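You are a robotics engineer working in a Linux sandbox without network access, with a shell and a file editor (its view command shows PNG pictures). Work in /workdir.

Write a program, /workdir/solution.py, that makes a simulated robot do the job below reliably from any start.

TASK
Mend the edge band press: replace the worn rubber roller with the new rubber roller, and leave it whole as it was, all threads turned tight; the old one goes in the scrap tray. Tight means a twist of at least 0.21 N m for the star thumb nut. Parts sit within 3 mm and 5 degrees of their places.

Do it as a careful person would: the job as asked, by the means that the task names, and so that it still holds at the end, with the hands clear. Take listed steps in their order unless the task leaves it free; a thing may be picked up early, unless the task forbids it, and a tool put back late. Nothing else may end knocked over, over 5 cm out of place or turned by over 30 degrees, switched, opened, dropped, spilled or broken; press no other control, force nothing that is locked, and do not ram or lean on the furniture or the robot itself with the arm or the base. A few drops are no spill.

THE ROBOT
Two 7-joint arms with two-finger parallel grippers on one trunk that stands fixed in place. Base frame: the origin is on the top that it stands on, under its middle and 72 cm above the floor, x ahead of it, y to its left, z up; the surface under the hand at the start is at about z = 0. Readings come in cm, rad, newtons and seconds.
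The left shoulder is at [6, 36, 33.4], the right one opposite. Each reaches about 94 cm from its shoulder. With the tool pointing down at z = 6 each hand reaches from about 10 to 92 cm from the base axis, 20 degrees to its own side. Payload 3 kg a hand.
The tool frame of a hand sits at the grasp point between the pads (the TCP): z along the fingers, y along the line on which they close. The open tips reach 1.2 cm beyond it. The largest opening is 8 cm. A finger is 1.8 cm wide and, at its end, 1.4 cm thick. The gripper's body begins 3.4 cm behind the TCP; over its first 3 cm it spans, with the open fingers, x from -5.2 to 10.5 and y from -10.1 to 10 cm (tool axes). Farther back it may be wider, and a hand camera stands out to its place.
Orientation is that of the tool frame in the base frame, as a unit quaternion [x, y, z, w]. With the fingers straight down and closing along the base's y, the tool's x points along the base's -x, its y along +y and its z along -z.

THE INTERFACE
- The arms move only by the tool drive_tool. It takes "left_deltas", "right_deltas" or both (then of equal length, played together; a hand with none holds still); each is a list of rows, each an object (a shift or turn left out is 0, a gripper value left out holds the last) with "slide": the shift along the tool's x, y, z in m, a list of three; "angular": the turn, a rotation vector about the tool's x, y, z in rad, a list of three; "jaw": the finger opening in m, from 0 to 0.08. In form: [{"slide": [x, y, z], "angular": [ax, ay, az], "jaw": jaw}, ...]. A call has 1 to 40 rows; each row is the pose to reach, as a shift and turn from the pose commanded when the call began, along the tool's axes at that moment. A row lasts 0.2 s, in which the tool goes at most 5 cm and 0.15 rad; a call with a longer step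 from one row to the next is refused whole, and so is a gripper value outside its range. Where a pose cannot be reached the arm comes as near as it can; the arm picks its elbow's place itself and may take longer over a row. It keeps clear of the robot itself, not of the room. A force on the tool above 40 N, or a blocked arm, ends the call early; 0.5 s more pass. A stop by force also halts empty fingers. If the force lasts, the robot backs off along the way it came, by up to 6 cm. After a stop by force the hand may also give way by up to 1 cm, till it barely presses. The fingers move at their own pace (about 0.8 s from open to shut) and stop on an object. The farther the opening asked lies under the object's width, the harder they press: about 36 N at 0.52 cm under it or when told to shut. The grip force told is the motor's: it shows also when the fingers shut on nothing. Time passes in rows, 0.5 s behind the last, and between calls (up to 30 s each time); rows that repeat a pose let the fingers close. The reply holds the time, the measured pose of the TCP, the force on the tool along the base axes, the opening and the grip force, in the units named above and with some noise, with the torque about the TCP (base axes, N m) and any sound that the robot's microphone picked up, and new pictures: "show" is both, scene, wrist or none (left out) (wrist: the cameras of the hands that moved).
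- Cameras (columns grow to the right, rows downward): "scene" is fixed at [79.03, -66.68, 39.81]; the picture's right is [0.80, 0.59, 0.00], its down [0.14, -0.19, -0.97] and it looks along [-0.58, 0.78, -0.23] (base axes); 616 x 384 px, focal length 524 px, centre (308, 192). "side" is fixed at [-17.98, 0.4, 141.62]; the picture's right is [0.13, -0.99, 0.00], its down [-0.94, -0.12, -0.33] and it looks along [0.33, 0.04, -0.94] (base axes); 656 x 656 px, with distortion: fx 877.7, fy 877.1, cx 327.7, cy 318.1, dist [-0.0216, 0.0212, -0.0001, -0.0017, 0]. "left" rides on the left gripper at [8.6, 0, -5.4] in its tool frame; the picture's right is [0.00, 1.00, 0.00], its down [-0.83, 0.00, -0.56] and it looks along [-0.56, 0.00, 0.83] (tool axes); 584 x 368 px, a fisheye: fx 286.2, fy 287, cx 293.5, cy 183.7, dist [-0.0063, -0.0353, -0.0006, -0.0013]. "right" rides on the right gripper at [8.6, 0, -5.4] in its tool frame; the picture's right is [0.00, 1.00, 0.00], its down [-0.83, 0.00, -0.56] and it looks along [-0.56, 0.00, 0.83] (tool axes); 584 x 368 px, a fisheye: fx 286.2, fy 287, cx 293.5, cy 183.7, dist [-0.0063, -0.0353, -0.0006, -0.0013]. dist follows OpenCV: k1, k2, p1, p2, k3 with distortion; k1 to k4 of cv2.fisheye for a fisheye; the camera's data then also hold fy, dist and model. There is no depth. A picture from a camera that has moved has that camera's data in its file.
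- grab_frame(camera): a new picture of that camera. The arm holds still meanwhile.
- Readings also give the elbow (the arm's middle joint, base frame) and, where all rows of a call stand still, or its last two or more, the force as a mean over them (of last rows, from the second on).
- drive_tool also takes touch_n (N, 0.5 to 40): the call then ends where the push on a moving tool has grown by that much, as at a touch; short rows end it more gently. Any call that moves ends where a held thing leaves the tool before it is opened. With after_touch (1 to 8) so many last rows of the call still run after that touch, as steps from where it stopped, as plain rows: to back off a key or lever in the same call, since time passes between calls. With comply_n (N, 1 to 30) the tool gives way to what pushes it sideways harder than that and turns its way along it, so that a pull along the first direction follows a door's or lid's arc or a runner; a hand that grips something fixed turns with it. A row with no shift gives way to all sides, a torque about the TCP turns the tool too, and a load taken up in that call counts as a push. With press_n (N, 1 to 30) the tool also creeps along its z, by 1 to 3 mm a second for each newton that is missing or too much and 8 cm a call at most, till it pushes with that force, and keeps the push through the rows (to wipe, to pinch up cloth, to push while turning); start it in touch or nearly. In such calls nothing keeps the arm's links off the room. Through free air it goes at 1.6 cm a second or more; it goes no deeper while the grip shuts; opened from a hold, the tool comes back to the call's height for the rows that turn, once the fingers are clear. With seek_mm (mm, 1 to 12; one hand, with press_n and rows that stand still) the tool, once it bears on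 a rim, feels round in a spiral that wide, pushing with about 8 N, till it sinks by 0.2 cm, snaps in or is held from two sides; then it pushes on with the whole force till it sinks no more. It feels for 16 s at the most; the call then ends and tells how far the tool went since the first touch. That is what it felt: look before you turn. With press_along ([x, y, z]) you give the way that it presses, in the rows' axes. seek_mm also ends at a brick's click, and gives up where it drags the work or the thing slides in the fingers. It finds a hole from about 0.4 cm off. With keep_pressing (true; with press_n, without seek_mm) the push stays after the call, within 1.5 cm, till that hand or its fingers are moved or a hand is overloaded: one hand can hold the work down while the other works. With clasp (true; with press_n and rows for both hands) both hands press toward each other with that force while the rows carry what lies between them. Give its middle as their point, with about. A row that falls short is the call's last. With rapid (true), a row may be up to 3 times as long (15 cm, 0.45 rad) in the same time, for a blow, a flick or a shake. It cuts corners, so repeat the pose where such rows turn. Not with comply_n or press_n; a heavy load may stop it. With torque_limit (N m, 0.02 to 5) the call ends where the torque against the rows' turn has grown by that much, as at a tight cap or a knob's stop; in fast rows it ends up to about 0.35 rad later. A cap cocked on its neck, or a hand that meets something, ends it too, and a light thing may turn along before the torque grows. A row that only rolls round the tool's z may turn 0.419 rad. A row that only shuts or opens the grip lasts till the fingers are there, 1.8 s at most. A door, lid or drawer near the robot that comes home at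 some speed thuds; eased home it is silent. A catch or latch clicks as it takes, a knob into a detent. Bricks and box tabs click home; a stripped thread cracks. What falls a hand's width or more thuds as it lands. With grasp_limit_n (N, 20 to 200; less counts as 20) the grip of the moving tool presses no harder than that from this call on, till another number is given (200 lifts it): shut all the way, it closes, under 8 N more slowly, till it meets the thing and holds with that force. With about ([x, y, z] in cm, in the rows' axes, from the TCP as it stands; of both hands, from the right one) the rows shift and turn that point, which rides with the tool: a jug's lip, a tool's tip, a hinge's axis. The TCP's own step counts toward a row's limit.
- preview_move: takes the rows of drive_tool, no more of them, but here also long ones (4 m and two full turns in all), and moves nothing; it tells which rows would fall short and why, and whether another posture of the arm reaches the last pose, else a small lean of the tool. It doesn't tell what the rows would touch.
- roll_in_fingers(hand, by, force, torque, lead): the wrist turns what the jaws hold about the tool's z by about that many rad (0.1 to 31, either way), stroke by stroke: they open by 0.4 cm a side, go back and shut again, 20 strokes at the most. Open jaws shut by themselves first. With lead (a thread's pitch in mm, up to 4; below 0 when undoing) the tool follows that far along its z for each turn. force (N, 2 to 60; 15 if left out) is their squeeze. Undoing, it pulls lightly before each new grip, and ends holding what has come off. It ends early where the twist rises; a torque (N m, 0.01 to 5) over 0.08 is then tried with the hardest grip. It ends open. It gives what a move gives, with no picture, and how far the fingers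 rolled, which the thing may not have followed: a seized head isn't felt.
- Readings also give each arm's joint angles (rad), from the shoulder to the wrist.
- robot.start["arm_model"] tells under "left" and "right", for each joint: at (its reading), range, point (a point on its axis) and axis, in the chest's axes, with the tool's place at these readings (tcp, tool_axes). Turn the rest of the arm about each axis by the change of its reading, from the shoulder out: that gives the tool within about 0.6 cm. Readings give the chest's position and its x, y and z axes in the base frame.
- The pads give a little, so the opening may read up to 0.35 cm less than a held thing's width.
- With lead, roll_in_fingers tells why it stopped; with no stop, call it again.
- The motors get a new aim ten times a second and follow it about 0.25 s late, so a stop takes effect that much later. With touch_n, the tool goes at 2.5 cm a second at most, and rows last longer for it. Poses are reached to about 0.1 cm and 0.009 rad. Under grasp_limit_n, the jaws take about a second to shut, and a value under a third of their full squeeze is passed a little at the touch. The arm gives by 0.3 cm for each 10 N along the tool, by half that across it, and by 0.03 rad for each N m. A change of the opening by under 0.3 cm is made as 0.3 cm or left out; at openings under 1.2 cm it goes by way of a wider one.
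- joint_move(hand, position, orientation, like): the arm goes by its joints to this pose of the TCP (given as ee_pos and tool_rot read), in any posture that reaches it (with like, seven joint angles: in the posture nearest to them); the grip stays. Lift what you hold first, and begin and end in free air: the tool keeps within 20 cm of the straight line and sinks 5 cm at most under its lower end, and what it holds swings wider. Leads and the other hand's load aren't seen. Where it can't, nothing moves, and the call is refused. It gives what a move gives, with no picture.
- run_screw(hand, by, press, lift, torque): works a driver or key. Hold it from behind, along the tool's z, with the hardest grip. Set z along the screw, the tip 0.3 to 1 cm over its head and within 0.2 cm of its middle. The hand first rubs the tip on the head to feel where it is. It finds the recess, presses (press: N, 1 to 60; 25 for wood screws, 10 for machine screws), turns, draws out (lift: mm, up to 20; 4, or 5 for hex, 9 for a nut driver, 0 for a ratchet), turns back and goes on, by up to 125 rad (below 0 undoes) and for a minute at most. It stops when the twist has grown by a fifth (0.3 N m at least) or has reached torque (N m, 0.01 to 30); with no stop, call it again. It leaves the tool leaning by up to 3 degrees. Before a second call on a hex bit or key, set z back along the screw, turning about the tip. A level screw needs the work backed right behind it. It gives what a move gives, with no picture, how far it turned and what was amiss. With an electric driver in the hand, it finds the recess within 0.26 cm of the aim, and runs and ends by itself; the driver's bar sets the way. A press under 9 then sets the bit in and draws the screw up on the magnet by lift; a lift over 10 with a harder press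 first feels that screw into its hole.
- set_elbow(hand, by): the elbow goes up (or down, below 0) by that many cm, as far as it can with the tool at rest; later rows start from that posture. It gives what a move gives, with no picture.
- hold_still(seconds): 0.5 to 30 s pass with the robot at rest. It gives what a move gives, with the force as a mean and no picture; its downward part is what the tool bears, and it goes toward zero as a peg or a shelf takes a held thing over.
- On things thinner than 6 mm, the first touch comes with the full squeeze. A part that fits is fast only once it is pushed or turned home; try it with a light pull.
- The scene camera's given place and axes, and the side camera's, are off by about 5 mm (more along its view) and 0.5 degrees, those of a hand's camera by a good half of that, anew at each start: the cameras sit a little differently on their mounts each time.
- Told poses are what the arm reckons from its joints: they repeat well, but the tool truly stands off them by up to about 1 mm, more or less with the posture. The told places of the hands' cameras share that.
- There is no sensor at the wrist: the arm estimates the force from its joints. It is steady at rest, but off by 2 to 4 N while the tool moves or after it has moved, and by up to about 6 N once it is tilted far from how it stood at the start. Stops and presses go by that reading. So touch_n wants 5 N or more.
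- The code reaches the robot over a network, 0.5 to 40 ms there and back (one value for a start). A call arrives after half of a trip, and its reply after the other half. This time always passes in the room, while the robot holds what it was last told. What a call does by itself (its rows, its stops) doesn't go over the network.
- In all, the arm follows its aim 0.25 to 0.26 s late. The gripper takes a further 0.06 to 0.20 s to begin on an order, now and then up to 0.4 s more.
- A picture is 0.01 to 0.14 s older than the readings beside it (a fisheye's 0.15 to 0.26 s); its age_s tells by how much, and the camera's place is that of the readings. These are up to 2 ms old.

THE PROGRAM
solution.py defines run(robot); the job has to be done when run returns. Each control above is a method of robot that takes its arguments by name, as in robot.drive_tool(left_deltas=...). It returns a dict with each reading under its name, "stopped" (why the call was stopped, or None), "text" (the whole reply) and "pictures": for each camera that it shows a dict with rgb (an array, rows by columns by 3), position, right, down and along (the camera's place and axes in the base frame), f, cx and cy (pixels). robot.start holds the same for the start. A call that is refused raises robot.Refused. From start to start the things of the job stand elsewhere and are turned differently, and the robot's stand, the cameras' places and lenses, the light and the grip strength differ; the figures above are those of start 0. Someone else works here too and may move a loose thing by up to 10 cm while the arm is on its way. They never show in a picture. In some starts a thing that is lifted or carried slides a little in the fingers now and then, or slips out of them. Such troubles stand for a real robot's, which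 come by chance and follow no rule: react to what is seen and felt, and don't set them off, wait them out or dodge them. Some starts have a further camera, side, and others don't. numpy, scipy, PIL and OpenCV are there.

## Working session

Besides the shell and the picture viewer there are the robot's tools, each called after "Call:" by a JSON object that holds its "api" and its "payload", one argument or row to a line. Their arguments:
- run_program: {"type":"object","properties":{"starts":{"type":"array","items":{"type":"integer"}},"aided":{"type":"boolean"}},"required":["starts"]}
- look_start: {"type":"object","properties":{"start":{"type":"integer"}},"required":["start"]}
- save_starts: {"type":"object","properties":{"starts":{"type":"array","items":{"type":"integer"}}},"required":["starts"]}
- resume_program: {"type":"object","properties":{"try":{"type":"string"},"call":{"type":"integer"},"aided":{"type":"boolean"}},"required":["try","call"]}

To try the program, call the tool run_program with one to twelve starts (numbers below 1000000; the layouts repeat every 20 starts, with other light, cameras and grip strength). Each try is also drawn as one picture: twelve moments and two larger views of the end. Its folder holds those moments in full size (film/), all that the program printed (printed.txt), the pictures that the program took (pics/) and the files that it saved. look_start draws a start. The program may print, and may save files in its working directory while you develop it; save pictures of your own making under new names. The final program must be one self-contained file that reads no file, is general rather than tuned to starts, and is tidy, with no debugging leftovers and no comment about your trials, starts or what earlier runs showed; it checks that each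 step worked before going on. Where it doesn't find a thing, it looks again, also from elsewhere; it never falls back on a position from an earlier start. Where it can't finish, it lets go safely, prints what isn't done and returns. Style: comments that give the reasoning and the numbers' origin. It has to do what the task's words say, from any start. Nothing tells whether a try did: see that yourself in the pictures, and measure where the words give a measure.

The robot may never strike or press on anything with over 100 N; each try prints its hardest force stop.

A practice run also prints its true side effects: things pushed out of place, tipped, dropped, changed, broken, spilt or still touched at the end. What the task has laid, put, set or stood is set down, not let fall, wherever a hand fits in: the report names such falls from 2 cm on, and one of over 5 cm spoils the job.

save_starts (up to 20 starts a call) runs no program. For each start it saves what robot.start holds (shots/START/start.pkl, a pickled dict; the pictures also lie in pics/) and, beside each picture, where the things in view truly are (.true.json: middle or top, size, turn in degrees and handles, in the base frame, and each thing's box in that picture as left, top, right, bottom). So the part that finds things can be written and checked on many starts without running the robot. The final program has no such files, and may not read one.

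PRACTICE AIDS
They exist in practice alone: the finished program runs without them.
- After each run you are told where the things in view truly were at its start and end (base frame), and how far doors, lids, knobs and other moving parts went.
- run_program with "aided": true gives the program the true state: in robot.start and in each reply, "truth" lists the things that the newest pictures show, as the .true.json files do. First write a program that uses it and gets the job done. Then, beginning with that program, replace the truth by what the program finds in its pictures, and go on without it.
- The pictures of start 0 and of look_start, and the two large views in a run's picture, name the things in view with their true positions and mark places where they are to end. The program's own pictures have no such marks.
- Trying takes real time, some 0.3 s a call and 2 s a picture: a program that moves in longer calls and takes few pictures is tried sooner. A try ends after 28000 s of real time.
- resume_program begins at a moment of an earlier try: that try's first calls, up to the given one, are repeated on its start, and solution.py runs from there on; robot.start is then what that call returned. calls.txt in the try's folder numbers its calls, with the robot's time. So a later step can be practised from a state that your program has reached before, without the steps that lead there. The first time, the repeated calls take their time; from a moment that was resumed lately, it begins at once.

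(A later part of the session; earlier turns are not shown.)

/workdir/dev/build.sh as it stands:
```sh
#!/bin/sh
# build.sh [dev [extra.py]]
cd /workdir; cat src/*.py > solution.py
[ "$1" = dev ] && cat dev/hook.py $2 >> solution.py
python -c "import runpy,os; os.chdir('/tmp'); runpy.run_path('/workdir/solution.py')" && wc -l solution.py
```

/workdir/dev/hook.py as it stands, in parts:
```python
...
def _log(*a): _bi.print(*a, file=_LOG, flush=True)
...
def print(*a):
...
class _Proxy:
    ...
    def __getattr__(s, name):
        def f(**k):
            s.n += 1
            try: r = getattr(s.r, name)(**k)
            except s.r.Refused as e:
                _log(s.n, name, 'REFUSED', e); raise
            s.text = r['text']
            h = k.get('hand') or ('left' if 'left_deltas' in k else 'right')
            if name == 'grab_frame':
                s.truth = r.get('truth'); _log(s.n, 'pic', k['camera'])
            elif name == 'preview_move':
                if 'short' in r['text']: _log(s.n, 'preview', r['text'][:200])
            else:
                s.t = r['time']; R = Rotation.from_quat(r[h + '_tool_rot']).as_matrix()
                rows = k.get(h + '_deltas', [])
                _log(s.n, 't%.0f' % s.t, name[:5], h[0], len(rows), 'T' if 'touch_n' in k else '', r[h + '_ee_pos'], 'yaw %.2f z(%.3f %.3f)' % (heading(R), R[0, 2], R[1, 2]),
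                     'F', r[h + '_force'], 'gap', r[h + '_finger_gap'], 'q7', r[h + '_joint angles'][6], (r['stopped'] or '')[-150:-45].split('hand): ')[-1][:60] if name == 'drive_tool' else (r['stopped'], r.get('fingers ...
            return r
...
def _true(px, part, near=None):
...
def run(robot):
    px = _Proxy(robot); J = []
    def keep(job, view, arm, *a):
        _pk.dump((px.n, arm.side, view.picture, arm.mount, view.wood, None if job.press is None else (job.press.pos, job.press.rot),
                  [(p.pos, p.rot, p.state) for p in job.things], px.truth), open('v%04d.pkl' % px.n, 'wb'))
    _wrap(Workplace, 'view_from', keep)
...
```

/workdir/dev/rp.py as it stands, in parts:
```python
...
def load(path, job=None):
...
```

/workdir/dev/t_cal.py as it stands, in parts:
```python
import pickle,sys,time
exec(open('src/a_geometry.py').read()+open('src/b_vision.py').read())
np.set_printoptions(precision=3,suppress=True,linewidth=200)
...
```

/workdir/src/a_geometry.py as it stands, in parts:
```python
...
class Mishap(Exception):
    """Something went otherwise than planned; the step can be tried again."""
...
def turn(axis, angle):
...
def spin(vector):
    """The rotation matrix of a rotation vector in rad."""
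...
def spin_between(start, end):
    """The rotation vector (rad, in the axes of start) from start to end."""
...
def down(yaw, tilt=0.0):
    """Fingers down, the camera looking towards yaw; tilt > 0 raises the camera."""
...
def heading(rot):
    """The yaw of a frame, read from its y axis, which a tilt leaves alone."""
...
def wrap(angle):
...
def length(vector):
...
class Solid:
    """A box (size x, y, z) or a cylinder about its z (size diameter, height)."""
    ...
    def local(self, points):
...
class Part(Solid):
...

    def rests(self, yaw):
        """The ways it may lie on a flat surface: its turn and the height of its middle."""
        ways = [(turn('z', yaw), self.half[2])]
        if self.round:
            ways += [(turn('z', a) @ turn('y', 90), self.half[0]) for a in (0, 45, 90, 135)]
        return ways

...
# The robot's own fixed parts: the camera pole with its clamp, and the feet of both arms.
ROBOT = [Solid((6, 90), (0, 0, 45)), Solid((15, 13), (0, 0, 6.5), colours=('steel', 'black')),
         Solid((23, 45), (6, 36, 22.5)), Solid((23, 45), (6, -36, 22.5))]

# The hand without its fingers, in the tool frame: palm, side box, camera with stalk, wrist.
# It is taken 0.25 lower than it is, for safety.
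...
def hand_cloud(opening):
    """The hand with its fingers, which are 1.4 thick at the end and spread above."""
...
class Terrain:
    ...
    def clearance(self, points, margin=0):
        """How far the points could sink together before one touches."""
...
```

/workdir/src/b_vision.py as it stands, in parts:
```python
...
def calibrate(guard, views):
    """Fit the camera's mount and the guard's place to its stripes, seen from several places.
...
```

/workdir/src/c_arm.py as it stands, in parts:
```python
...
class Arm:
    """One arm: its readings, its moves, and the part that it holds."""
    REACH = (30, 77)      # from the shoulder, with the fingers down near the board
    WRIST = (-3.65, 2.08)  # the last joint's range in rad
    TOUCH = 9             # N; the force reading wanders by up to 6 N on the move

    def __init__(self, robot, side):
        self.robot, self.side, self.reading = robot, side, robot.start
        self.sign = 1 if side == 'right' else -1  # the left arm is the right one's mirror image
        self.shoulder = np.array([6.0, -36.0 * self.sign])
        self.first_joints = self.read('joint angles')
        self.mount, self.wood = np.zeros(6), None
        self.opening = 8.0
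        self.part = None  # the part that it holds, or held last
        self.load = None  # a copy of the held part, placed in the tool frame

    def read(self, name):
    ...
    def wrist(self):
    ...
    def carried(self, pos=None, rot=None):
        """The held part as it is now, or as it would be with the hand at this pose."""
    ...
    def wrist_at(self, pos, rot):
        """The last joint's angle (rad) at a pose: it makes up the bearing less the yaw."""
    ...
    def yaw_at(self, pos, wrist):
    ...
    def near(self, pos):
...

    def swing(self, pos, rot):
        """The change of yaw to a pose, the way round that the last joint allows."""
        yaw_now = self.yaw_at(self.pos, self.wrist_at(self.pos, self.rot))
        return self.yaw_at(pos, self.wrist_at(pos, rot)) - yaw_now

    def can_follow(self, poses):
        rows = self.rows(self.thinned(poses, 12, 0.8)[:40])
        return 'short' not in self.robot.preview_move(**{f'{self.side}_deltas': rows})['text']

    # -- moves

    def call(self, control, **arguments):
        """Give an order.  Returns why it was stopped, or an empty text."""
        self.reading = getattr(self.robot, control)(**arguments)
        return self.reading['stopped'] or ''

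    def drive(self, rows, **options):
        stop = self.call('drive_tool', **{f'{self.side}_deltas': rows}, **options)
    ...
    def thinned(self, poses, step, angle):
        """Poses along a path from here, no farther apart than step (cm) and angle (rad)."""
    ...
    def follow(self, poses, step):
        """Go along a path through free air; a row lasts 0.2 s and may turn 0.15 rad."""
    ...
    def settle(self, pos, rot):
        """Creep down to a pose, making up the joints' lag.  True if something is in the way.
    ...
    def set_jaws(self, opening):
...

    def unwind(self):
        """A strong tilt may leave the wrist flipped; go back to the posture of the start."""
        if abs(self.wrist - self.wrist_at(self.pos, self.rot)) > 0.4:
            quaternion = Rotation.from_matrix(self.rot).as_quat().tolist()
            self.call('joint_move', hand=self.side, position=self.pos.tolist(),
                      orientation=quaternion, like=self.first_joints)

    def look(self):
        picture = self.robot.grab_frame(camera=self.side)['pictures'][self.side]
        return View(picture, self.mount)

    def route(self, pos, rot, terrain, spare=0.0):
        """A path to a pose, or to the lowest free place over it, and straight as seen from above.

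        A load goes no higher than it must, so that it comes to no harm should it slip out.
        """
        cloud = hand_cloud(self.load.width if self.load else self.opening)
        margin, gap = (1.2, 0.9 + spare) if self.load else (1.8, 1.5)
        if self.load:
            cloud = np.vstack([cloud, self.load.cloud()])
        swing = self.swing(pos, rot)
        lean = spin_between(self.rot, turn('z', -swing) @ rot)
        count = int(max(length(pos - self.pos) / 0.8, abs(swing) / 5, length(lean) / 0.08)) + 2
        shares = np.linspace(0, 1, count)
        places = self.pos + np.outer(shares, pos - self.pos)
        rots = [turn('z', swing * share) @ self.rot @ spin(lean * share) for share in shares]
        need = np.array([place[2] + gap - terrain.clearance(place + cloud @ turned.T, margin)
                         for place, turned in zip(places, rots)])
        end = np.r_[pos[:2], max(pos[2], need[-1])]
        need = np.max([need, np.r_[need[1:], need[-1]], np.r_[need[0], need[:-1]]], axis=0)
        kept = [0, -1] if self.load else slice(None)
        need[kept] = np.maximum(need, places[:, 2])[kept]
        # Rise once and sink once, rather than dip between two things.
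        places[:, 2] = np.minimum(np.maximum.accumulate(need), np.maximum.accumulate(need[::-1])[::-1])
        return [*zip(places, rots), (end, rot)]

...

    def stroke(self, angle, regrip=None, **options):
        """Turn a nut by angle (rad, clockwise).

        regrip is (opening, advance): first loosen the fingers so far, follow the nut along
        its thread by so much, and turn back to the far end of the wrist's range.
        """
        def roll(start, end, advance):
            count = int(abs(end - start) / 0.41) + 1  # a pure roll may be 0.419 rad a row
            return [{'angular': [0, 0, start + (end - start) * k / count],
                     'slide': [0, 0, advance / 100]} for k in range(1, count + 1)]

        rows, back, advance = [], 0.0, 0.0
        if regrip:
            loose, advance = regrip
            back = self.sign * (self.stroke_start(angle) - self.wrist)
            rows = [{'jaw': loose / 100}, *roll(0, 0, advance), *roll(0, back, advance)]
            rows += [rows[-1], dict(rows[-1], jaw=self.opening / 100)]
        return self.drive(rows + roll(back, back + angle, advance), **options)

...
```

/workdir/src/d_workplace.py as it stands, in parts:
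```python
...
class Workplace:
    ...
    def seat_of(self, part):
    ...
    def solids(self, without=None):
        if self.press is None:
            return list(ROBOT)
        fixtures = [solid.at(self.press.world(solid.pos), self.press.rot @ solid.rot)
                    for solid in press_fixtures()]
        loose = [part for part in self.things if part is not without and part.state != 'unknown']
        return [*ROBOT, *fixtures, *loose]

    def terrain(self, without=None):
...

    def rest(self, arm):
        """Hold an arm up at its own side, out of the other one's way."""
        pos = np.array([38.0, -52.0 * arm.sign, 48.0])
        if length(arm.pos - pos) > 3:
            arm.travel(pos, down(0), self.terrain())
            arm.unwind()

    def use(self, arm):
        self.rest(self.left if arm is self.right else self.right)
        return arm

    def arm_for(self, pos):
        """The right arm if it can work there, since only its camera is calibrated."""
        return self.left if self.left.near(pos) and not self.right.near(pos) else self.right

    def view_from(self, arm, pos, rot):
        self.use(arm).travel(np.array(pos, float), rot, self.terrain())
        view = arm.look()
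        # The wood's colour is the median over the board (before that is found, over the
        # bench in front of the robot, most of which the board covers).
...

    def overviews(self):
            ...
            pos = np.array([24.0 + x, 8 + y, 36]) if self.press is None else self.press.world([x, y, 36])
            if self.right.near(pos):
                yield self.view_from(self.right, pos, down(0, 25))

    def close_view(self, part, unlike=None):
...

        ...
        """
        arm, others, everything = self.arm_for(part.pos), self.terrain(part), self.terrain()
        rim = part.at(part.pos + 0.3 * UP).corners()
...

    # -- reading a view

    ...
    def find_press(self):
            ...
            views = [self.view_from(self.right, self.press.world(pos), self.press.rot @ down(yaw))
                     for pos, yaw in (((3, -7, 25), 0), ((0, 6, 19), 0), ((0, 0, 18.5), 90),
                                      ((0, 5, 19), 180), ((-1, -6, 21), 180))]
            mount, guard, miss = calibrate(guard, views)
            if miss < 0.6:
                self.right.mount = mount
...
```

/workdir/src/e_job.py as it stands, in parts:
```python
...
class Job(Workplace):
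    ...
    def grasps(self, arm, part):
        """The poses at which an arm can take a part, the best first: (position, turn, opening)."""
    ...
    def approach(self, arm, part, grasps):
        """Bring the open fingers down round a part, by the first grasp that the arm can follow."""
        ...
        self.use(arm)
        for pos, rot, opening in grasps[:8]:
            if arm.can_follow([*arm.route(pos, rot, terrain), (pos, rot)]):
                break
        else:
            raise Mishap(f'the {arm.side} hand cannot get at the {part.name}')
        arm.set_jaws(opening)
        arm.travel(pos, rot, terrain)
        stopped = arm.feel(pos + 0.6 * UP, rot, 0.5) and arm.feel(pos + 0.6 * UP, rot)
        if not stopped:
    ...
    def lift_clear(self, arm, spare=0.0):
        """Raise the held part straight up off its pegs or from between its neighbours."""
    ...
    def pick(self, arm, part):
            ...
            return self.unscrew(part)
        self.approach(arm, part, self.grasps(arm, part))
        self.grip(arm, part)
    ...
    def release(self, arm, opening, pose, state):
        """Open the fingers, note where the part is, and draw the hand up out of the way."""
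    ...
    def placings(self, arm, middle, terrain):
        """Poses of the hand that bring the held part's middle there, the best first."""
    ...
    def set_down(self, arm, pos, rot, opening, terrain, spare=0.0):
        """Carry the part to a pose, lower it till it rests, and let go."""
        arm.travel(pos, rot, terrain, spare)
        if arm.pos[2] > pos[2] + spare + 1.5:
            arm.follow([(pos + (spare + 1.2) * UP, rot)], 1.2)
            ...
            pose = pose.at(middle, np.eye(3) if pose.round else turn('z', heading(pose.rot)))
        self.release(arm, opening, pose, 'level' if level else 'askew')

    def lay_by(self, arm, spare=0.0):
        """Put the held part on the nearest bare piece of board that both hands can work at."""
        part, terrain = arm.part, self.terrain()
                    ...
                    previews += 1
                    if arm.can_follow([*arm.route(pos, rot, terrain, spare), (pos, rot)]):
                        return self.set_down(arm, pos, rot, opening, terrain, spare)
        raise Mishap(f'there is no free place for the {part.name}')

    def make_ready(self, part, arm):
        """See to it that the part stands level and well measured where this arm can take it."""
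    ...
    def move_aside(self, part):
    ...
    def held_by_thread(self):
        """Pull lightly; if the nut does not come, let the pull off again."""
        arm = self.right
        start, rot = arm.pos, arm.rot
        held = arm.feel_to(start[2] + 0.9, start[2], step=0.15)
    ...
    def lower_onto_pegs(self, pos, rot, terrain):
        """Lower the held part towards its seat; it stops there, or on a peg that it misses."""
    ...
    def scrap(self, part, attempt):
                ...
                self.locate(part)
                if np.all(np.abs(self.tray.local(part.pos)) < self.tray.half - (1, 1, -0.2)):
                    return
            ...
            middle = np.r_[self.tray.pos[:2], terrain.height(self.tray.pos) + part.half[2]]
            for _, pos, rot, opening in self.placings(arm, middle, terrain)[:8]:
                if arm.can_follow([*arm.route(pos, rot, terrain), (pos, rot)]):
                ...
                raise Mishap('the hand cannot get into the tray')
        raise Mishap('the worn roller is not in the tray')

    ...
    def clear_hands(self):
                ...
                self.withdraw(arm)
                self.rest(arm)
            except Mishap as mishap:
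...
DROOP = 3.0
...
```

View /workdir/runs/013_start1/film.png

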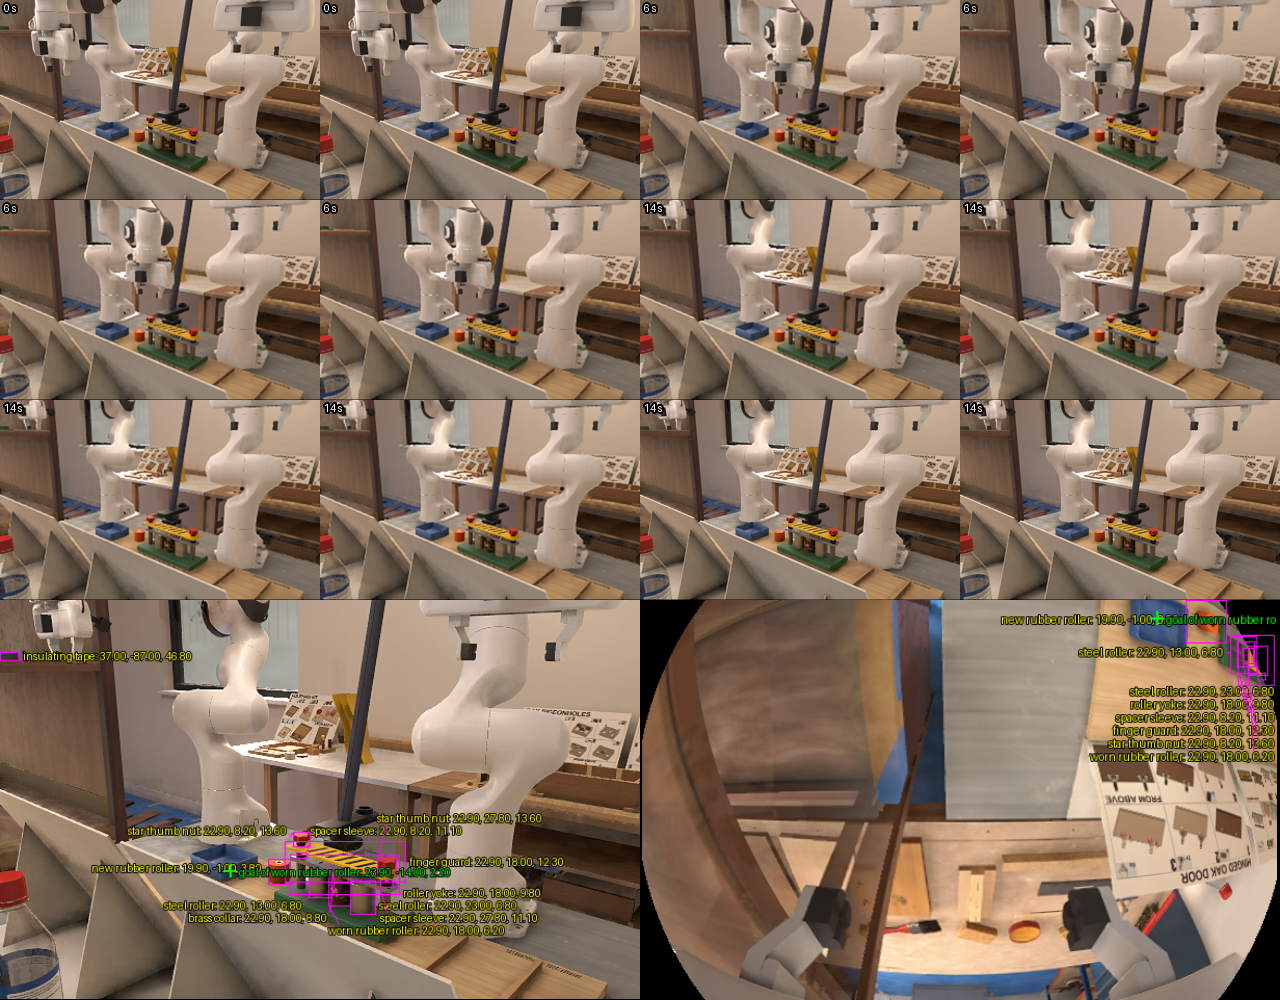

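```bash
cd /workdir && python - <<'EOF'
import pickle,numpy as np
for s in range(20):
    d=pickle.load(open(f'shots/{s}/start.pkl','rb'))
    print(s,d['left_ee_pos'],d['right_ee_pos'],d['left_tool_rot'],d['right_tool_rot'],list(d['pictures']), np.round(d['pictures']['scene']['position']))
print(d['arm_model']['right'])
EOF
ls runs/013_start1/film | head -20
```

```text
0 [60.17, 31.46, 37.97] [64.2, -13.93, 40.53] [0.0, 1.0, 0.0, 0.0] [0.0, 1.0, 0.0, 0.0] ['scene', 'right', 'left', 'side'] [ 79. -67.  40.]
1 [36.07, 52.08, 43.11] [55.28, 2.0, 35.47] [0.0, 1.0, 0.0, 0.0] [0.0, 1.0, 0.0, -0.001] ['scene', 'right', 'left', 'side'] [94. 76. 47.]
2 [49.81, 38.83, 42.1] [55.17, -2.35, 32.25] [0.0, 1.0, 0.0, 0.0] [0.0, 1.0, 0.0, 0.0] ['scene', 'right', 'left', 'side'] [ 81. -64.  37.]
3 [42.51, 52.04, 34.13] [48.45, 1.87, 35.67] [0.0, 1.0, 0.0, 0.0] [0.0, 1.0, 0.0, 0.0] ['scene', 'right', 'left', 'side'] [-39. -51.  39.]
4 [55.27, 26.7, 34.42] [58.47, -26.16, 39.24] [0.0, 1.0, 0.0, 0.0] [0.0, 1.0, 0.0, -0.001] ['scene', 'right', 'left', 'side'] [131. -24.  96.]
5 [55.49, 37.3, 33.41] [53.62, -10.65, 32.69] [0.0, 1.0, 0.0, -0.001] [0.0, 1.0, 0.0, 0.0] ['scene', 'right', 'left', 'side'] [102.  13.  80.]
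6 [35.1, 51.42, 43.06] [48.41, 3.47, 38.38] [-0.001, 1.0, 0.001, -0.001] [0.0, 1.0, 0.0, 0.001] ['scene', 'right', 'left', 'side'] [-38. -37.  71.]
7 [65.29, 23.26, 39.18] [47.33, -20.05, 37.73] [0.0, 1.0, 0.0, 0.0] [0.0, 1.0, 0.0, 0.0] ['scene', 'right', 'left', 'side'] [-10.  -1.  89.]
8 [49.01, 31.11, 32.24] [63.37, -16.06, 40.92] [0.001, 1.0, 0.0, 0.001] [0.0, 1.0, 0.0, 0.0] ['scene', 'right', 'left', 'side'] [ 84. -62.  39.]
9 [42.04, 52.41, 37.52] [55.36, 8.24, 33.19] [0.0, 1.0, 0.0, 0.0] [0.0, 1.0, 0.0, 0.0] ['scene', 'right', 'left', 'side'] [-36. -44.  53.]
10 [46.16, 32.49, 33.03] [48.44, -2.89, 32.79] [-0.001, 1.0, 0.0, -0.001] [0.0, 1.0, 0.0, 0.0] ['scene', 'right', 'left', 'side'] [101.  30.  79.]
11 [43.28, 39.52, 33.18] [48.34, -3.98, 42.8] [0.0, 1.0, 0.0, -0.001] [0.0, 1.0, 0.0, 0.0] ['scene', 'right', 'left', 'side'] [108. -29.  51.]
12 [46.04, 39.59, 32.97] [66.7, -12.29, 40.07] [0.001, 1.0, 0.001, 0.0] [0.001, 1.0, -0.001, -0.001] ['scene', 'right', 'left', 'side'] [100.  51.  73.]
13 [40.55, 45.52, 42.29] [48.49, 1.85, 41.64] [0.0, 1.0, -0.001, 0.002] [0.0, 1.0, 0.0, 0.0] ['scene', 'right', 'left', 'side'] [ 85. -50.  41.]
14 [55.47, 40.65, 35.76] [54.21, -2.48, 35.12] [0.0, 1.0, 0.0, 0.0] [0.0, 1.0, 0.0, 0.0] ['scene', 'right', 'left', 'side'] [ 91. -55.  44.]
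15 [44.47, 39.81, 33.19] [68.44, -13.2, 40.38] [0.001, 1.0, 0.0, 0.0] [0.0, 1.0, 0.0, 0.0] ['scene', 'right', 'left', 'side'] [116.  35.  59.]
16 [54.16, 43.51, 37.46] [67.13, -16.37, 36.86] [0.0, 1.0, 0.0, 0.001] [0.0, 1.0, 0.0, 0.0] ['scene', 'right', 'left', 'side'] [-10.   1.  89.]
17 [63.85, 28.42, 41.21] [49.37, -28.72, 39.26] [0.0, 1.0, 0.0, 0.0] [0.0, 1.0, -0.001, 0.0] ['scene', 'right', 'left', 'side'] [134.  19.  94.]
18 [57.98, 37.37, 40.66] [59.68, -11.92, 40.74] [0.0, 1.0, 0.0, 0.0] [-0.002, 1.0, -0.001, 0.001] ['scene', 'right', 'left', 'side'] [119. -66.  71.]
19 [51.6, 31.51, 33.08] [48.18, -5.76, 41.75] [0.0, 1.0, 0.0, -0.001] [0.0, 1.0, 0.0, 0.0] ['scene', 'right', 'left', 'side'] [114.  -6.  53.]
{'at': [0.52779, -0.13439, 0.08901, 2.00172, 0.01257, 1.27392, 0.61209], 'range': [[-2.86234, 2.86234], [-1.72788, 1.72788], [-2.86234, 2.86234], [0.10472, 3.03687], [-2.86234, 2.86234], [-0.57596, 3.12414], [-3.64774, 2.07694]], 'point': [[6.0, -36.0, 0.0], [6.0, -36.0, 0.0], [2.34, -38.13, 31.32], [9.01, -33.4, 32.42], [40.97, -10.82, 29.07], [40.97, -10.82, 29.07], [48.17, -5.76, 18.36]], 'axis': [[0.0, 0.0, 1.0], [-0.5037, 0.8639, 0.0], [-0.1157, -0.0675, 0.991], [-0.5778, 0.8161, -0.0119], [0.7824, 0.5497, -0.2927], [-0.5749, 0.8182, 0.0], [-0.0002, -0.0001, -1.0]], 'slides': [False, False, False, False, False, False, False], 'tcp': [48.17, -5.76, 8.36], 'tool_axes': [[-1.0, -0.0003, 0.0002], [-0.0003, 1.0, -0.0001], [-0.0002, -0.0001, -1.0]]}
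00_0s.png
01_0s.png
02_6s.png
03_6s.png
04_6s.png
05_6s.png
06_14s.png
07_14s.png
08_14s.png
09_14s.png
10_14s.png
11_14s.png
```

```bash
cd /workdir && grep -l "seek_mm\|comply_n\|press_n" runs/*/solution.py dev/*.py | tr '\n' ' '; echo; grep -h "seek_mm" runs/*/solution.py | sort | uniq | cut -c1-220; echo; cut -c1-200 runs/010_start1/printed.txt | head -40; python - <<'EOF'
import pickle
p=pickle.load(open('/workdir/runs/013_start0/v0521.pkl','rb'))[2]
print({k:v for k,v in p.items() if k!='rgb'})
EOF
```

```text
{'position': array([14.51,  7.86, 24.24]), 'right': array([-2.0e-04,  1.0e+00, -2.1e-03]), 'down': array([0.8268, 0.0014, 0.5626]), 'along': array([ 0.5626, -0.0016, -0.8268]), 'f': 286.2, 'cx': 293.5, 'cy': 183.7, 'fy': 287.0, 'dist': array([-0.0063, -0.0353, -0.0006, -0.0013]), 'model': 'fisheye', 'age_s': 0.199}
```

```bash
cd /workdir && python - <<'EOF'
def sub(f,a,b):
    s=open(f).read(); assert s.count(a)==1,(f,a,s.count(a)); open(f,'w').write(s.replace(a,b))
def cut(f,a,b,new):
    s=open(f).read(); i=s.index(a); j=s.index(b,i); open(f,'w').write(s[:i]+new+s[j:])
A='src/c_arm.py'
sub(A,"        self.first_joints = self.read('joint angles')\n","        self.parked = False\n")
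cut(A,"    def swing(self","    # -- moves",'''    def swing(self, pos, rot):
        """The change of yaw to a pose, the way round that the last joint allows."""
        # An elbow that has swung aside may have taken the hand beyond the usual range.
        now = self.wrist + np.radians(wrap(np.degrees(self.wrist_at(self.pos, self.rot) - self.wrist)))
        return self.yaw_at(pos, self.wrist_at(pos, rot)) - self.yaw_at(self.pos, now)

    def can_follow(self, poses):
        rows = self.rows(self.thinned(poses, 6, 0.4))
        rows = rows[::-(len(rows) // 40 + 1)][::-1]  # 40 at the most, with the last among them
        return 'short' not in self.robot.preview_move(**{f'{self.side}_deltas': rows})['text']

''')
cut(A,"    def unwind(self","    def look(self",'''    def take_posture(self, pos, rot, shoulder):
        """Go to a pose by the joints, with the first joint near this angle and the elbow up."""
        like = list(self.read('joint angles'))
        like[0], like[2] = shoulder, self.sign * np.radians(self.bearing(pos)) - shoulder
        like[4], like[6] = 0, self.wrist_at(pos, rot)
        self.call('joint_move', hand=self.side, position=pos.tolist(),
                  orientation=Rotation.from_matrix(rot).as_quat().tolist(), like=like)

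    def unwind(self):
        """Turning nuts swings the elbow aside bit by bit, and a tilt may flip the wrist."""
        bearing = np.radians(self.bearing(self.pos))
        aside = (self.read('elbow')[:2] - self.shoulder) @ (-np.sin(bearing), np.cos(bearing))
        if abs(aside) > 5 or abs(self.read('joint angles')[4]) > 1:
            self.take_posture(self.pos, self.rot, self.sign * bearing)

    def upright_pose(self, bearing):
        """A pose high over the bench at which the upper arm stands upright."""
        return np.r_[self.shoulder, 48] + 56 * turn('z', bearing)[:, 0], down(bearing)

    def park(self, terrain):
        """Make room for the other arm, but keep away from the shelves on the right.

        The shoulder is wide along its second axis, so its narrow side is turned to the board.
        """
        if not self.parked:
            pose = self.upright_pose(6)
            if not self.travel(*pose, terrain):
                self.take_posture(np.r_[self.pos[:2], 40], self.rot, self.INWARD)
            self.take_posture(*pose, self.INWARD)
            self.parked = True

    def unpark(self):
        if self.parked:
            self.take_posture(*self.upright_pose(self.sign * np.degrees(self.INWARD)), self.INWARD)
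            self.parked = False

''')
sub(A,"    TOUCH = 9 ","    INWARD = 0.85         # rad; the first joint's angle that faces the board's middle\n    TOUCH = 9 ")
cut(A,"    def route(self","    def stroke(self",'''    def route(self, pos, rot, terrain, spare, via):
        """A path to a pose, or to the lowest free place over it.

        Seen from above it is straight, or leads through via, where the hand then turns.
        A load goes no higher than it must, so that it comes to no harm should it slip out.
        """
        cloud = hand_cloud(self.load.width if self.load else self.opening)
        margin, gap = (1.2, 0.9 + spare) if self.load else (1.8, 1.5)
        if self.load:
            cloud = np.vstack([cloud, self.load.cloud()])
        swing = self.swing(pos, rot)
        lean = spin_between(self.rot, turn('z', -swing) @ rot)
        # Each corner is a place and the share of the turn that is done there.
        corners = [np.r_[self.pos, 0], np.r_[pos, 1]]
        if via is not None:
            corners[1:1] = np.r_[via, 0], np.r_[via, 1]
        steps = (0.8, 0.8, 0.8, 1 / max(abs(swing) / 5, length(lean) / 0.08, 1))
        points = np.vstack([np.linspace(a, b, int(length((b - a) / steps)) + 2)
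                            for a, b in zip(corners, corners[1:])])
        places = points[:, :3]
        rots = [turn('z', swing * share) @ self.rot @ spin(lean * share) for share in points[:, 3]]
        need = np.array([place[2] + gap - terrain.clearance(place + cloud @ turned.T, margin)
                         for place, turned in zip(places, rots)])
        need[0] = need[1:2].min(initial=need[0])
        end = np.r_[pos[:2], max(pos[2], need[-1])]
        need = np.max([need, np.r_[need[1:], need[-1]], np.r_[need[0], need[:-1]]], axis=0)
        kept = [0, -1] if self.load else slice(None)
        need[kept] = np.maximum(need, places[:, 2])[kept]
        # Rise once and sink once, rather than dip between two things.
        places[:, 2] = np.minimum(np.maximum.accumulate(need), np.maximum.accumulate(need[::-1])[::-1])
        return [*zip(places, rots), (end, rot)]

    def travel(self, pos, rot, terrain, spare=0.0):
        """Go to a pose, or as near over it as is free.  False if the arm finds no way."""
        clear_of_robot = np.array([36, np.clip(pos[1], -12, 12), max(pos[2], self.pos[2])])
        for via in (None, self.pos, pos, clear_of_robot):
            path = self.route(pos, rot, terrain, spare, via)
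            if max(place[2] for place, _ in path) < TALL and self.can_follow([*path, (pos, rot)]):
                self.follow(path, 1.5 if self.load else 3.0)
                return True
        return False

''')
sub(A,"        need[0] = need[1:2].min(initial=need[0])\n","")
G='src/a_geometry.py'
cut(G,"ROBOT = [","# The hand without",'''TALL = 70  # too high to be passed over
ROBOT = [Solid((6, TALL), (0, 0, TALL / 2)), Solid((15, 13), (0, 0, 6.5), colours=('steel', 'black')),
         Solid((12, TALL), (6, 36, TALL / 2)), Solid((12, TALL), (6, -36, TALL / 2)),
         Solid((17, 14), (6, 36, 7)), Solid((17, 14), (6, -36, 7))]

''')
W='src/d_workplace.py'
cut(W,"    def rest(self","    def arm_for",'''    def use(self, arm):
        other = self.left if arm is self.right else self.right
        if not other.parked:
            other.park(self.terrain())
        arm.unpark()
        return arm

''')
sub(W,"""        self.use(arm).travel(np.array(pos, float), rot, self.terrain())
        view = arm.look()
""","""        \"\"\"A picture with the hand at this pose, or None if it cannot get there.\"\"\"
        if not self.use(arm).travel(pos, rot, self.terrain()):
            return None
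        if pos[2] > 30:
            arm.unwind()
        view = arm.look()
        view.yaw = heading(rot)
""")
sub(W,"""            if self.right.near(pos):
                yield self.view_from(self.right, pos, down(0, 25))
""","""            view = self.right.near(pos) and self.view_from(self.right, pos, down(0, 25))
            if view:
                yield view
""")
cut(W,"        self.use(arm)\n        for _, pos","    # -- reading",'''        options.sort(key=lambda option: option[0])
        return next(filter(None, (self.view_from(arm, pos, rot) for _, pos, rot in options)), None)

''')
sub(W,"arm, others, everything = self.arm_for(part.pos), self.terrain(part), self.terrain()","arm, others, everything = self.use(self.arm_for(part.pos)), self.terrain(part), self.terrain()")
sub(W,"""        loose = [part for part in self.things if part is not without and part.state != 'unknown']
        return [*ROBOT, *fixtures, *loose]
""","""        things = [part for part in self.things if part is not without and part.state != 'unknown']
        if without is self.tray:
            # What lies in the tray goes with it.
            things = [part for part in things if not self.tray.contains(part)]
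        return [*ROBOT, *fixtures, *things]
""")
sub(G,'''    def rests(self, yaw):
        """It is nearly''','''    def contains(self, part):
        return bool(np.all(np.abs(self.local(part.pos)) < self.half + (-1, -1, 0.2)))

    def rests(self, yaw):
        """It is nearly''')
sub(W,"""((0, 6, 19), 0), ((0, 0, 18.5), 90),
                                      ((0, 5, 19), 180), ((-1, -6, 21), 180))]
            mount, guard, miss = calibrate(guard, views)
            if miss < 0.6:""","""((1, 5, 19), 0), ((0, 0, 18.5), 90),
                                      ((0, 5, 19), 180), ((-1, -6, 21), 180))]
            views = list(filter(None, views))
            mount, guard, miss = calibrate(guard, views)
            if len(views) > 3 and miss < 0.6:""")
J='src/e_job.py'
cut(J,"        for pos, rot, opening in grasps[:8]:","        stopped = ",'''        for pos, rot, opening in grasps[:8]:
            if opening != arm.opening:
                arm.set_jaws(opening)
            if arm.travel(pos, rot, terrain):
                break
        else:
            raise Mishap(f'the {arm.side} hand cannot get at the {part.name}')
''')
sub(J,"""        self.approach(arm, part, self.grasps(arm, part))""","""        self.approach(arm, part, self.grasps(self.use(arm), part))""")
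sub(J,'''        """Carry the part to a pose, lower it till it rests, and let go."""
        arm.travel(pos, rot, terrain, spare)
''','''        """Carry the part to a pose, lower it till it rests, and let go.  False if there is no way."""
        if not arm.travel(pos, rot, terrain, spare):
            return False
''')
sub(J,"""'level' if level else 'askew')

""","""'level' if level else 'askew')
        return True

""")
sub(J,"""                    if arm.can_follow([*arm.route(pos, rot, terrain, spare), (pos, rot)]):
                        return self.set_down(arm, pos, rot, opening, terrain, spare)
""","""                    if self.set_down(arm, pos, rot, opening, terrain, spare):
                        return
""")
cut(J,"            for _, pos, rot, opening in self.placings(arm, middle, terrain)[:8]:","        raise Mishap('the worn roller is not",'''            options = self.placings(arm, middle, terrain)[:8]
            if not any(self.set_down(arm, *option[1:], terrain) for option in options):
                raise Mishap('the hand cannot get into the tray')
''')
sub(J,"np.all(np.abs(self.tray.local(part.pos)) < self.tray.half - (1, 1, -0.2))","self.tray.contains(part)")
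sub(J,"""        arm.travel(pos, rot, terrain)
        arm.settle(""","""        if not arm.travel(pos, rot, terrain):
            raise Mishap(f'the hand finds no way to the seat of the {arm.part.name}')
        arm.settle(""")
sub(J,"self.rest(arm)","arm.park(self.terrain())")
sub(J,"        arm = self.right\n        pos = nut.world","        arm = self.use(self.right)\n        pos = nut.world")
H='dev/hook.py'
sub(H,"'q7', r[h + '_joint angles'][6],","'q7', r[h + '_joint angles'][6], 'el', [round(x) for x in r[h + '_elbow']],")
sub(H,"    def keep(job, view, arm, *a):\n","    def keep(job, view, arm, *a):\n        if view is None: return _log('NOVIEW', np.round(a[0], 1), round(heading(a[1])))\n")
sub(H,"r['text'][:200])","r['text'].split('(', 1)[1][:110])")
EOF
cat > dev/exp_seek.py <<'EOF'

def _seek_tests(self, part, attempt):
    arm = self.right
    tests = {'spacer sleeve': [(0.25, 0, 0), (0, -0.25, 0), (-0.25, 0.25, 0)], 'brass collar': [(0.25, 0, 0), (-0.2, -0.25, 0)], 'worn roller': [(0.25, 0, 0), (-0.2, -0.25, 0)],
             'yoke': [(0.2, 0, 0), (0, 0.2, 0), (-0.15, -0.15, 0), (0.1, 0.15, 0.3), (0, 0, -0.6)], 'finger guard': [(0.25, 0, 0), (0, 0.25, 0), (0.1, -0.15, 0.6)]}[part.name]
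    for x, y, a in tests:
        self.pick(arm, part); terrain = self.terrain(); seat = self.seat_of(part)
        _, pos, rot, opening = self.placings(arm, seat.pos, terrain)[0]
        _log('TEST', part.name, x, y, a, 'seat', np.round(pos, 2))
        self.lower_onto_pegs(pos + rot @ (x, y, 0), turn('z', a) @ rot, terrain)
        _log('AT', np.round(arm.pos - pos, 2))
        for k in range(2):
            if arm.pos[2] > pos[2] + 0.7:
                t0 = arm.reading['time']
                st = arm.drive([{}] * 2, press_n=10, seek_mm=4)
                _log('SEEK', round(arm.reading['time'] - t0, 1), np.round(arm.pos - pos, 2), st, '|', [l for l in arm.reading['text'].split('\n') if not l.startswith(('left_', 'right_', 'time', 'chest', 'stopped'))])
                _inh(self, 'seek')
        if arm.pos[2] < pos[2] + 0.7: self.release(arm, opening, seat, 'seated')
        else:
            _log('FAILED'); self.lift_clear(arm, 0 if part.round else DROOP); self.lay_by(arm, 0 if part.round else DROOP); self.make_ready(part, arm); return
    self.move_aside(part)
def _inh(job, tag):
    arm = job.right; px = arm.robot; px.grab_frame(camera='right'); c = arm.carried(); t = _true(px, arm.part, c.pos)
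    if t: _log('INHAND', tag, np.round((np.array(t['centre']) - c.pos) @ arm.rot, 2), 'tilt', t['tilt'], t['centre'])
_steps = Job.steps
def steps(self):
    s = _steps(self)[:9]
    for k in (3, 4, 6, 7, 8): s[k] = (s[k][0], lambda p, a: _seek_tests(self, p, a), s[k][2])
    return s
Job.steps = steps
EOF
dev/build.sh dev dev/exp_seek.py
```

```text
1690 solution.py
```

Call:
{"api": "run_program", "payload": {
  "starts": [1,7,13],
  "aided": true
}}

```text
start 1: the program ran to its end; ended at 167 s after 148 calls; force stops 0; side effects: none; picture: runs/014_start1/film.png
truly, at the start (base frame, cm): steel roller middle [22.9, 23.0, 6.8], turned -90.0 degrees; steel roller middle [22.9, 13.0, 6.8], turned -90.0 degrees; new rubber roller middle [19.9, -1.0, 3.8], turned -90.0 degrees; brass collar middle [22.9, 18.0, 8.8], turned -90.0 degrees; roller yoke middle [22.9, 18.0, 9.8], turned -90.0 degrees; spacer sleeve middle [22.9, 27.8, 11.1], turned -90.0 degrees; spacer sleeve middle [22.9, 8.2, 11.1], turned -90.0 degrees; finger guard middle [22.9, 18.0, 12.3], turned -90.0 degrees; star thumb nut middle [22.9, 27.8, 13.6], turned -90.0 degrees; star thumb nut middle [22.9, 8.2, 13.6], turned -90.0 degrees; worn rubber roller middle [22.9, 18.0, 6.2], turned -90.0 degrees; scrap top [23.9, -14.0, 2.2], turned -90.0 degrees; lid middle [76.0, 16.0, 23.6], turned 70.0 degrees; hinge leaflet middle [59.4, -4.5, 13.3], turned -90.0 degrees; white spirit bottle middle [76.0, 16.0, 12.2], turned 70.0 degrees; press leaflet middle [59.4, 40.5, 13.3], turned -90.0 degrees
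truly, at the end (base frame, cm): steel roller middle [22.9, 23.0, 6.8], turned -90.0 degrees; steel roller middle [22.9, 13.0, 6.8], turned -90.0 degrees; new rubber roller middle [32.9, 0.1, 3.8], turned -90.0 degrees; brass collar middle [22.9, 18.0, 8.8], turned -90.0 degrees; roller yoke middle [22.9, 18.0, 9.8], turned -90.0 degrees; spacer sleeve middle [22.9, 27.8, 11.1], turned -90.0 degrees; spacer sleeve middle [22.9, 8.2, 11.1], turned -90.0 degrees; finger guard middle [22.9, 18.0, 12.3], turned -90.0 degrees; star thumb nut middle [22.9, 27.8, 13.6], turned -90.0 degrees; star thumb nut middle [35.6, -5.0, 2.9], turned -3.0 degrees; worn rubber roller middle [22.9, 18.0, 6.2], turned -90.0 degrees; scrap top [23.9, -14.0, 2.2], turned -90.0 degrees; lid middle [76.0, 16.0, 23.6], turned 70.0 degrees; press leaflet middle [59.4, 40.5, 13.3], turned -90.0 degrees
11 messages; last: Stopped, as the star nut could not be handled in 10 tries.  Not done: star nut taken off, finger guard taken off, spacer sleeve taken off, spacer slee

start 7: the program ran to its end; ended at 787 s after 523 calls; force stops 0; side effects: none; picture: runs/014_start7/film.png
truly, at the start (base frame, cm): steel roller middle [27.9, 8.0, 6.8], turned -90.0 degrees; steel roller middle [27.9, -2.0, 6.8], turned -90.0 degrees; new rubber roller middle [15.2, -18.4, 2.2], turned 94.0 degrees; brass collar middle [27.9, 3.0, 8.8], turned -90.0 degrees; roller yoke middle [27.9, 3.0, 9.8], turned -90.0 degrees; spacer sleeve middle [27.9, -6.8, 11.1], turned -90.0 degrees; finger guard middle [27.9, 3.0, 12.3], turned -90.0 degrees; star thumb nut middle [27.9, 12.8, 13.6], turned -90.0 degrees; star thumb nut middle [27.9, -6.8, 13.6], turned -90.0 degrees; worn rubber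 roller middle [27.9, 3.0, 6.2], turned -90.0 degrees; scrap top [29.9, -21.3, 2.2], turned 6.0 degrees; press leaflet middle [64.4, 25.5, 13.3], turned -90.0 degrees; lid middle [81.0, 1.0, 23.6], turned 70.0 degrees; hinge leaflet middle [64.4, -19.5, 13.3], turned -90.0 degrees; scrap tray middle [29.9, -21.3, 3.6], turned 6.0 degrees; white spirit bottle middle [81.0, 1.0, 12.2], turned 70.0 degrees
truly, at the end (base frame, cm): steel roller middle [27.9, 8.0, 6.8], turned -90.0 degrees; steel roller middle [27.9, -2.0, 6.8], turned -90.0 degrees; new rubber roller middle [40.9, -12.8, 3.8], turned -25.0 degrees; brass collar middle [27.9, 3.0, 8.8], turned -90.0 degrees; roller yoke middle [40.8, 3.1, 2.2], turned -90.0 degrees; spacer sleeve middle [46.0, -12.9, 2.7], turned -90.0 degrees; spacer sleeve middle [35.9, -12.9, 2.7], turned -71.0 degrees; finger guard middle [47.8, 3.1, 2.1], turned -90.0 degrees; star thumb nut middle [44.3, -17.9, 2.9], turned 5.0 degrees; star thumb nut middle [39.3, -18.9, 2.9], turned 102.0 degrees; worn rubber roller middle [27.9, 3.0, 6.2], turned -90.0 degrees; scrap top [29.9, -21.3, 2.2], turned 6.0 degrees; hinge leaflet middle [64.4, -19.5, 13.3], turned -90.0 degrees; press leaflet middle [64.4, 25.5, 13.3], turned -90.0 degrees; lid middle [81.0, 1.0, 23.6], turned 70.0 degrees
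11 messages; last: Stopped, as the brass collar could not be handled in 10 tries.  Not done: brass collar taken off, worn roller put in the scrap tray.

start 13: the program ran to its end; ended at 724 s after 469 calls; force stops 0; side effects: none; picture: runs/014_start13/film.png
truly, at the start (base frame, cm): steel roller middle [27.9, 28.0, 6.8], turned -90.0 degrees; steel roller middle [27.9, 18.0, 6.8], turned -90.0 degrees; new rubber roller middle [37.1, 18.8, 3.8], turned -66.0 degrees; brass collar middle [27.9, 23.0, 8.8], turned -90.0 degrees; roller yoke middle [27.9, 23.0, 9.8], turned -90.0 degrees; spacer sleeve middle [27.9, 32.8, 11.1], turned -90.0 degrees; spacer sleeve middle [27.9, 13.2, 11.1], turned -90.0 degrees; finger guard middle [27.9, 23.0, 12.3], turned -90.0 degrees; star thumb nut middle [27.9, 32.8, 13.6], turned -90.0 degrees; star thumb nut middle [27.9, 13.2, 13.6], turned -90.0 degrees; worn rubber roller middle [27.9, 23.0, 6.2], turned -90.0 degrees; scrap top [28.9, -9.0, 2.2], turned -90.0 degrees; hinge leaflet middle [64.4, 0.5, 13.3], turned -90.0 degrees; press leaflet middle [64.4, 45.5, 13.3], turned -90.0 degrees; lid middle [81.0, 21.0, 23.6], turned 70.0 degrees; scrap tray middle [28.9, -9.0, 3.6], turned -90.0 degrees
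truly, at the end (base frame, cm): steel roller middle [27.9, 28.0, 6.8], turned -90.0 degrees; steel roller middle [27.9, 18.0, 6.8], turned -90.0 degrees; new rubber roller middle [37.1, 18.8, 3.8], turned -66.0 degrees; brass collar middle [27.9, 23.0, 8.8], turned -90.0 degrees; roller yoke middle [28.4, 22.8, 12.8], turned -93.0 degrees; spacer sleeve middle [42.0, 7.1, 2.7], turned -38.0 degrees; spacer sleeve middle [42.0, 3.0, 2.7], turned -89.0 degrees; finger guard middle [48.0, 23.2, 2.1], turned -90.0 degrees; star thumb nut middle [37.1, 0.0, 2.9], turned 66.0 degrees; star thumb nut middle [38.1, 5.0, 2.9], turned 35.0 degrees; worn rubber roller middle [27.9, 23.0, 6.2], turned -90.0 degrees; scrap top [28.9, -9.0, 2.2], turned -90.0 degrees; lid middle [81.0, 21.0, 23.6], turned 70.0 degrees; press leaflet middle [64.4, 45.5, 13.3], turned -90.0 degrees
13 messages; last: Stopped, as the yoke could not be handled in 10 tries.  Not done: yoke taken off, brass collar taken off, worn roller put in the scrap tray.
```

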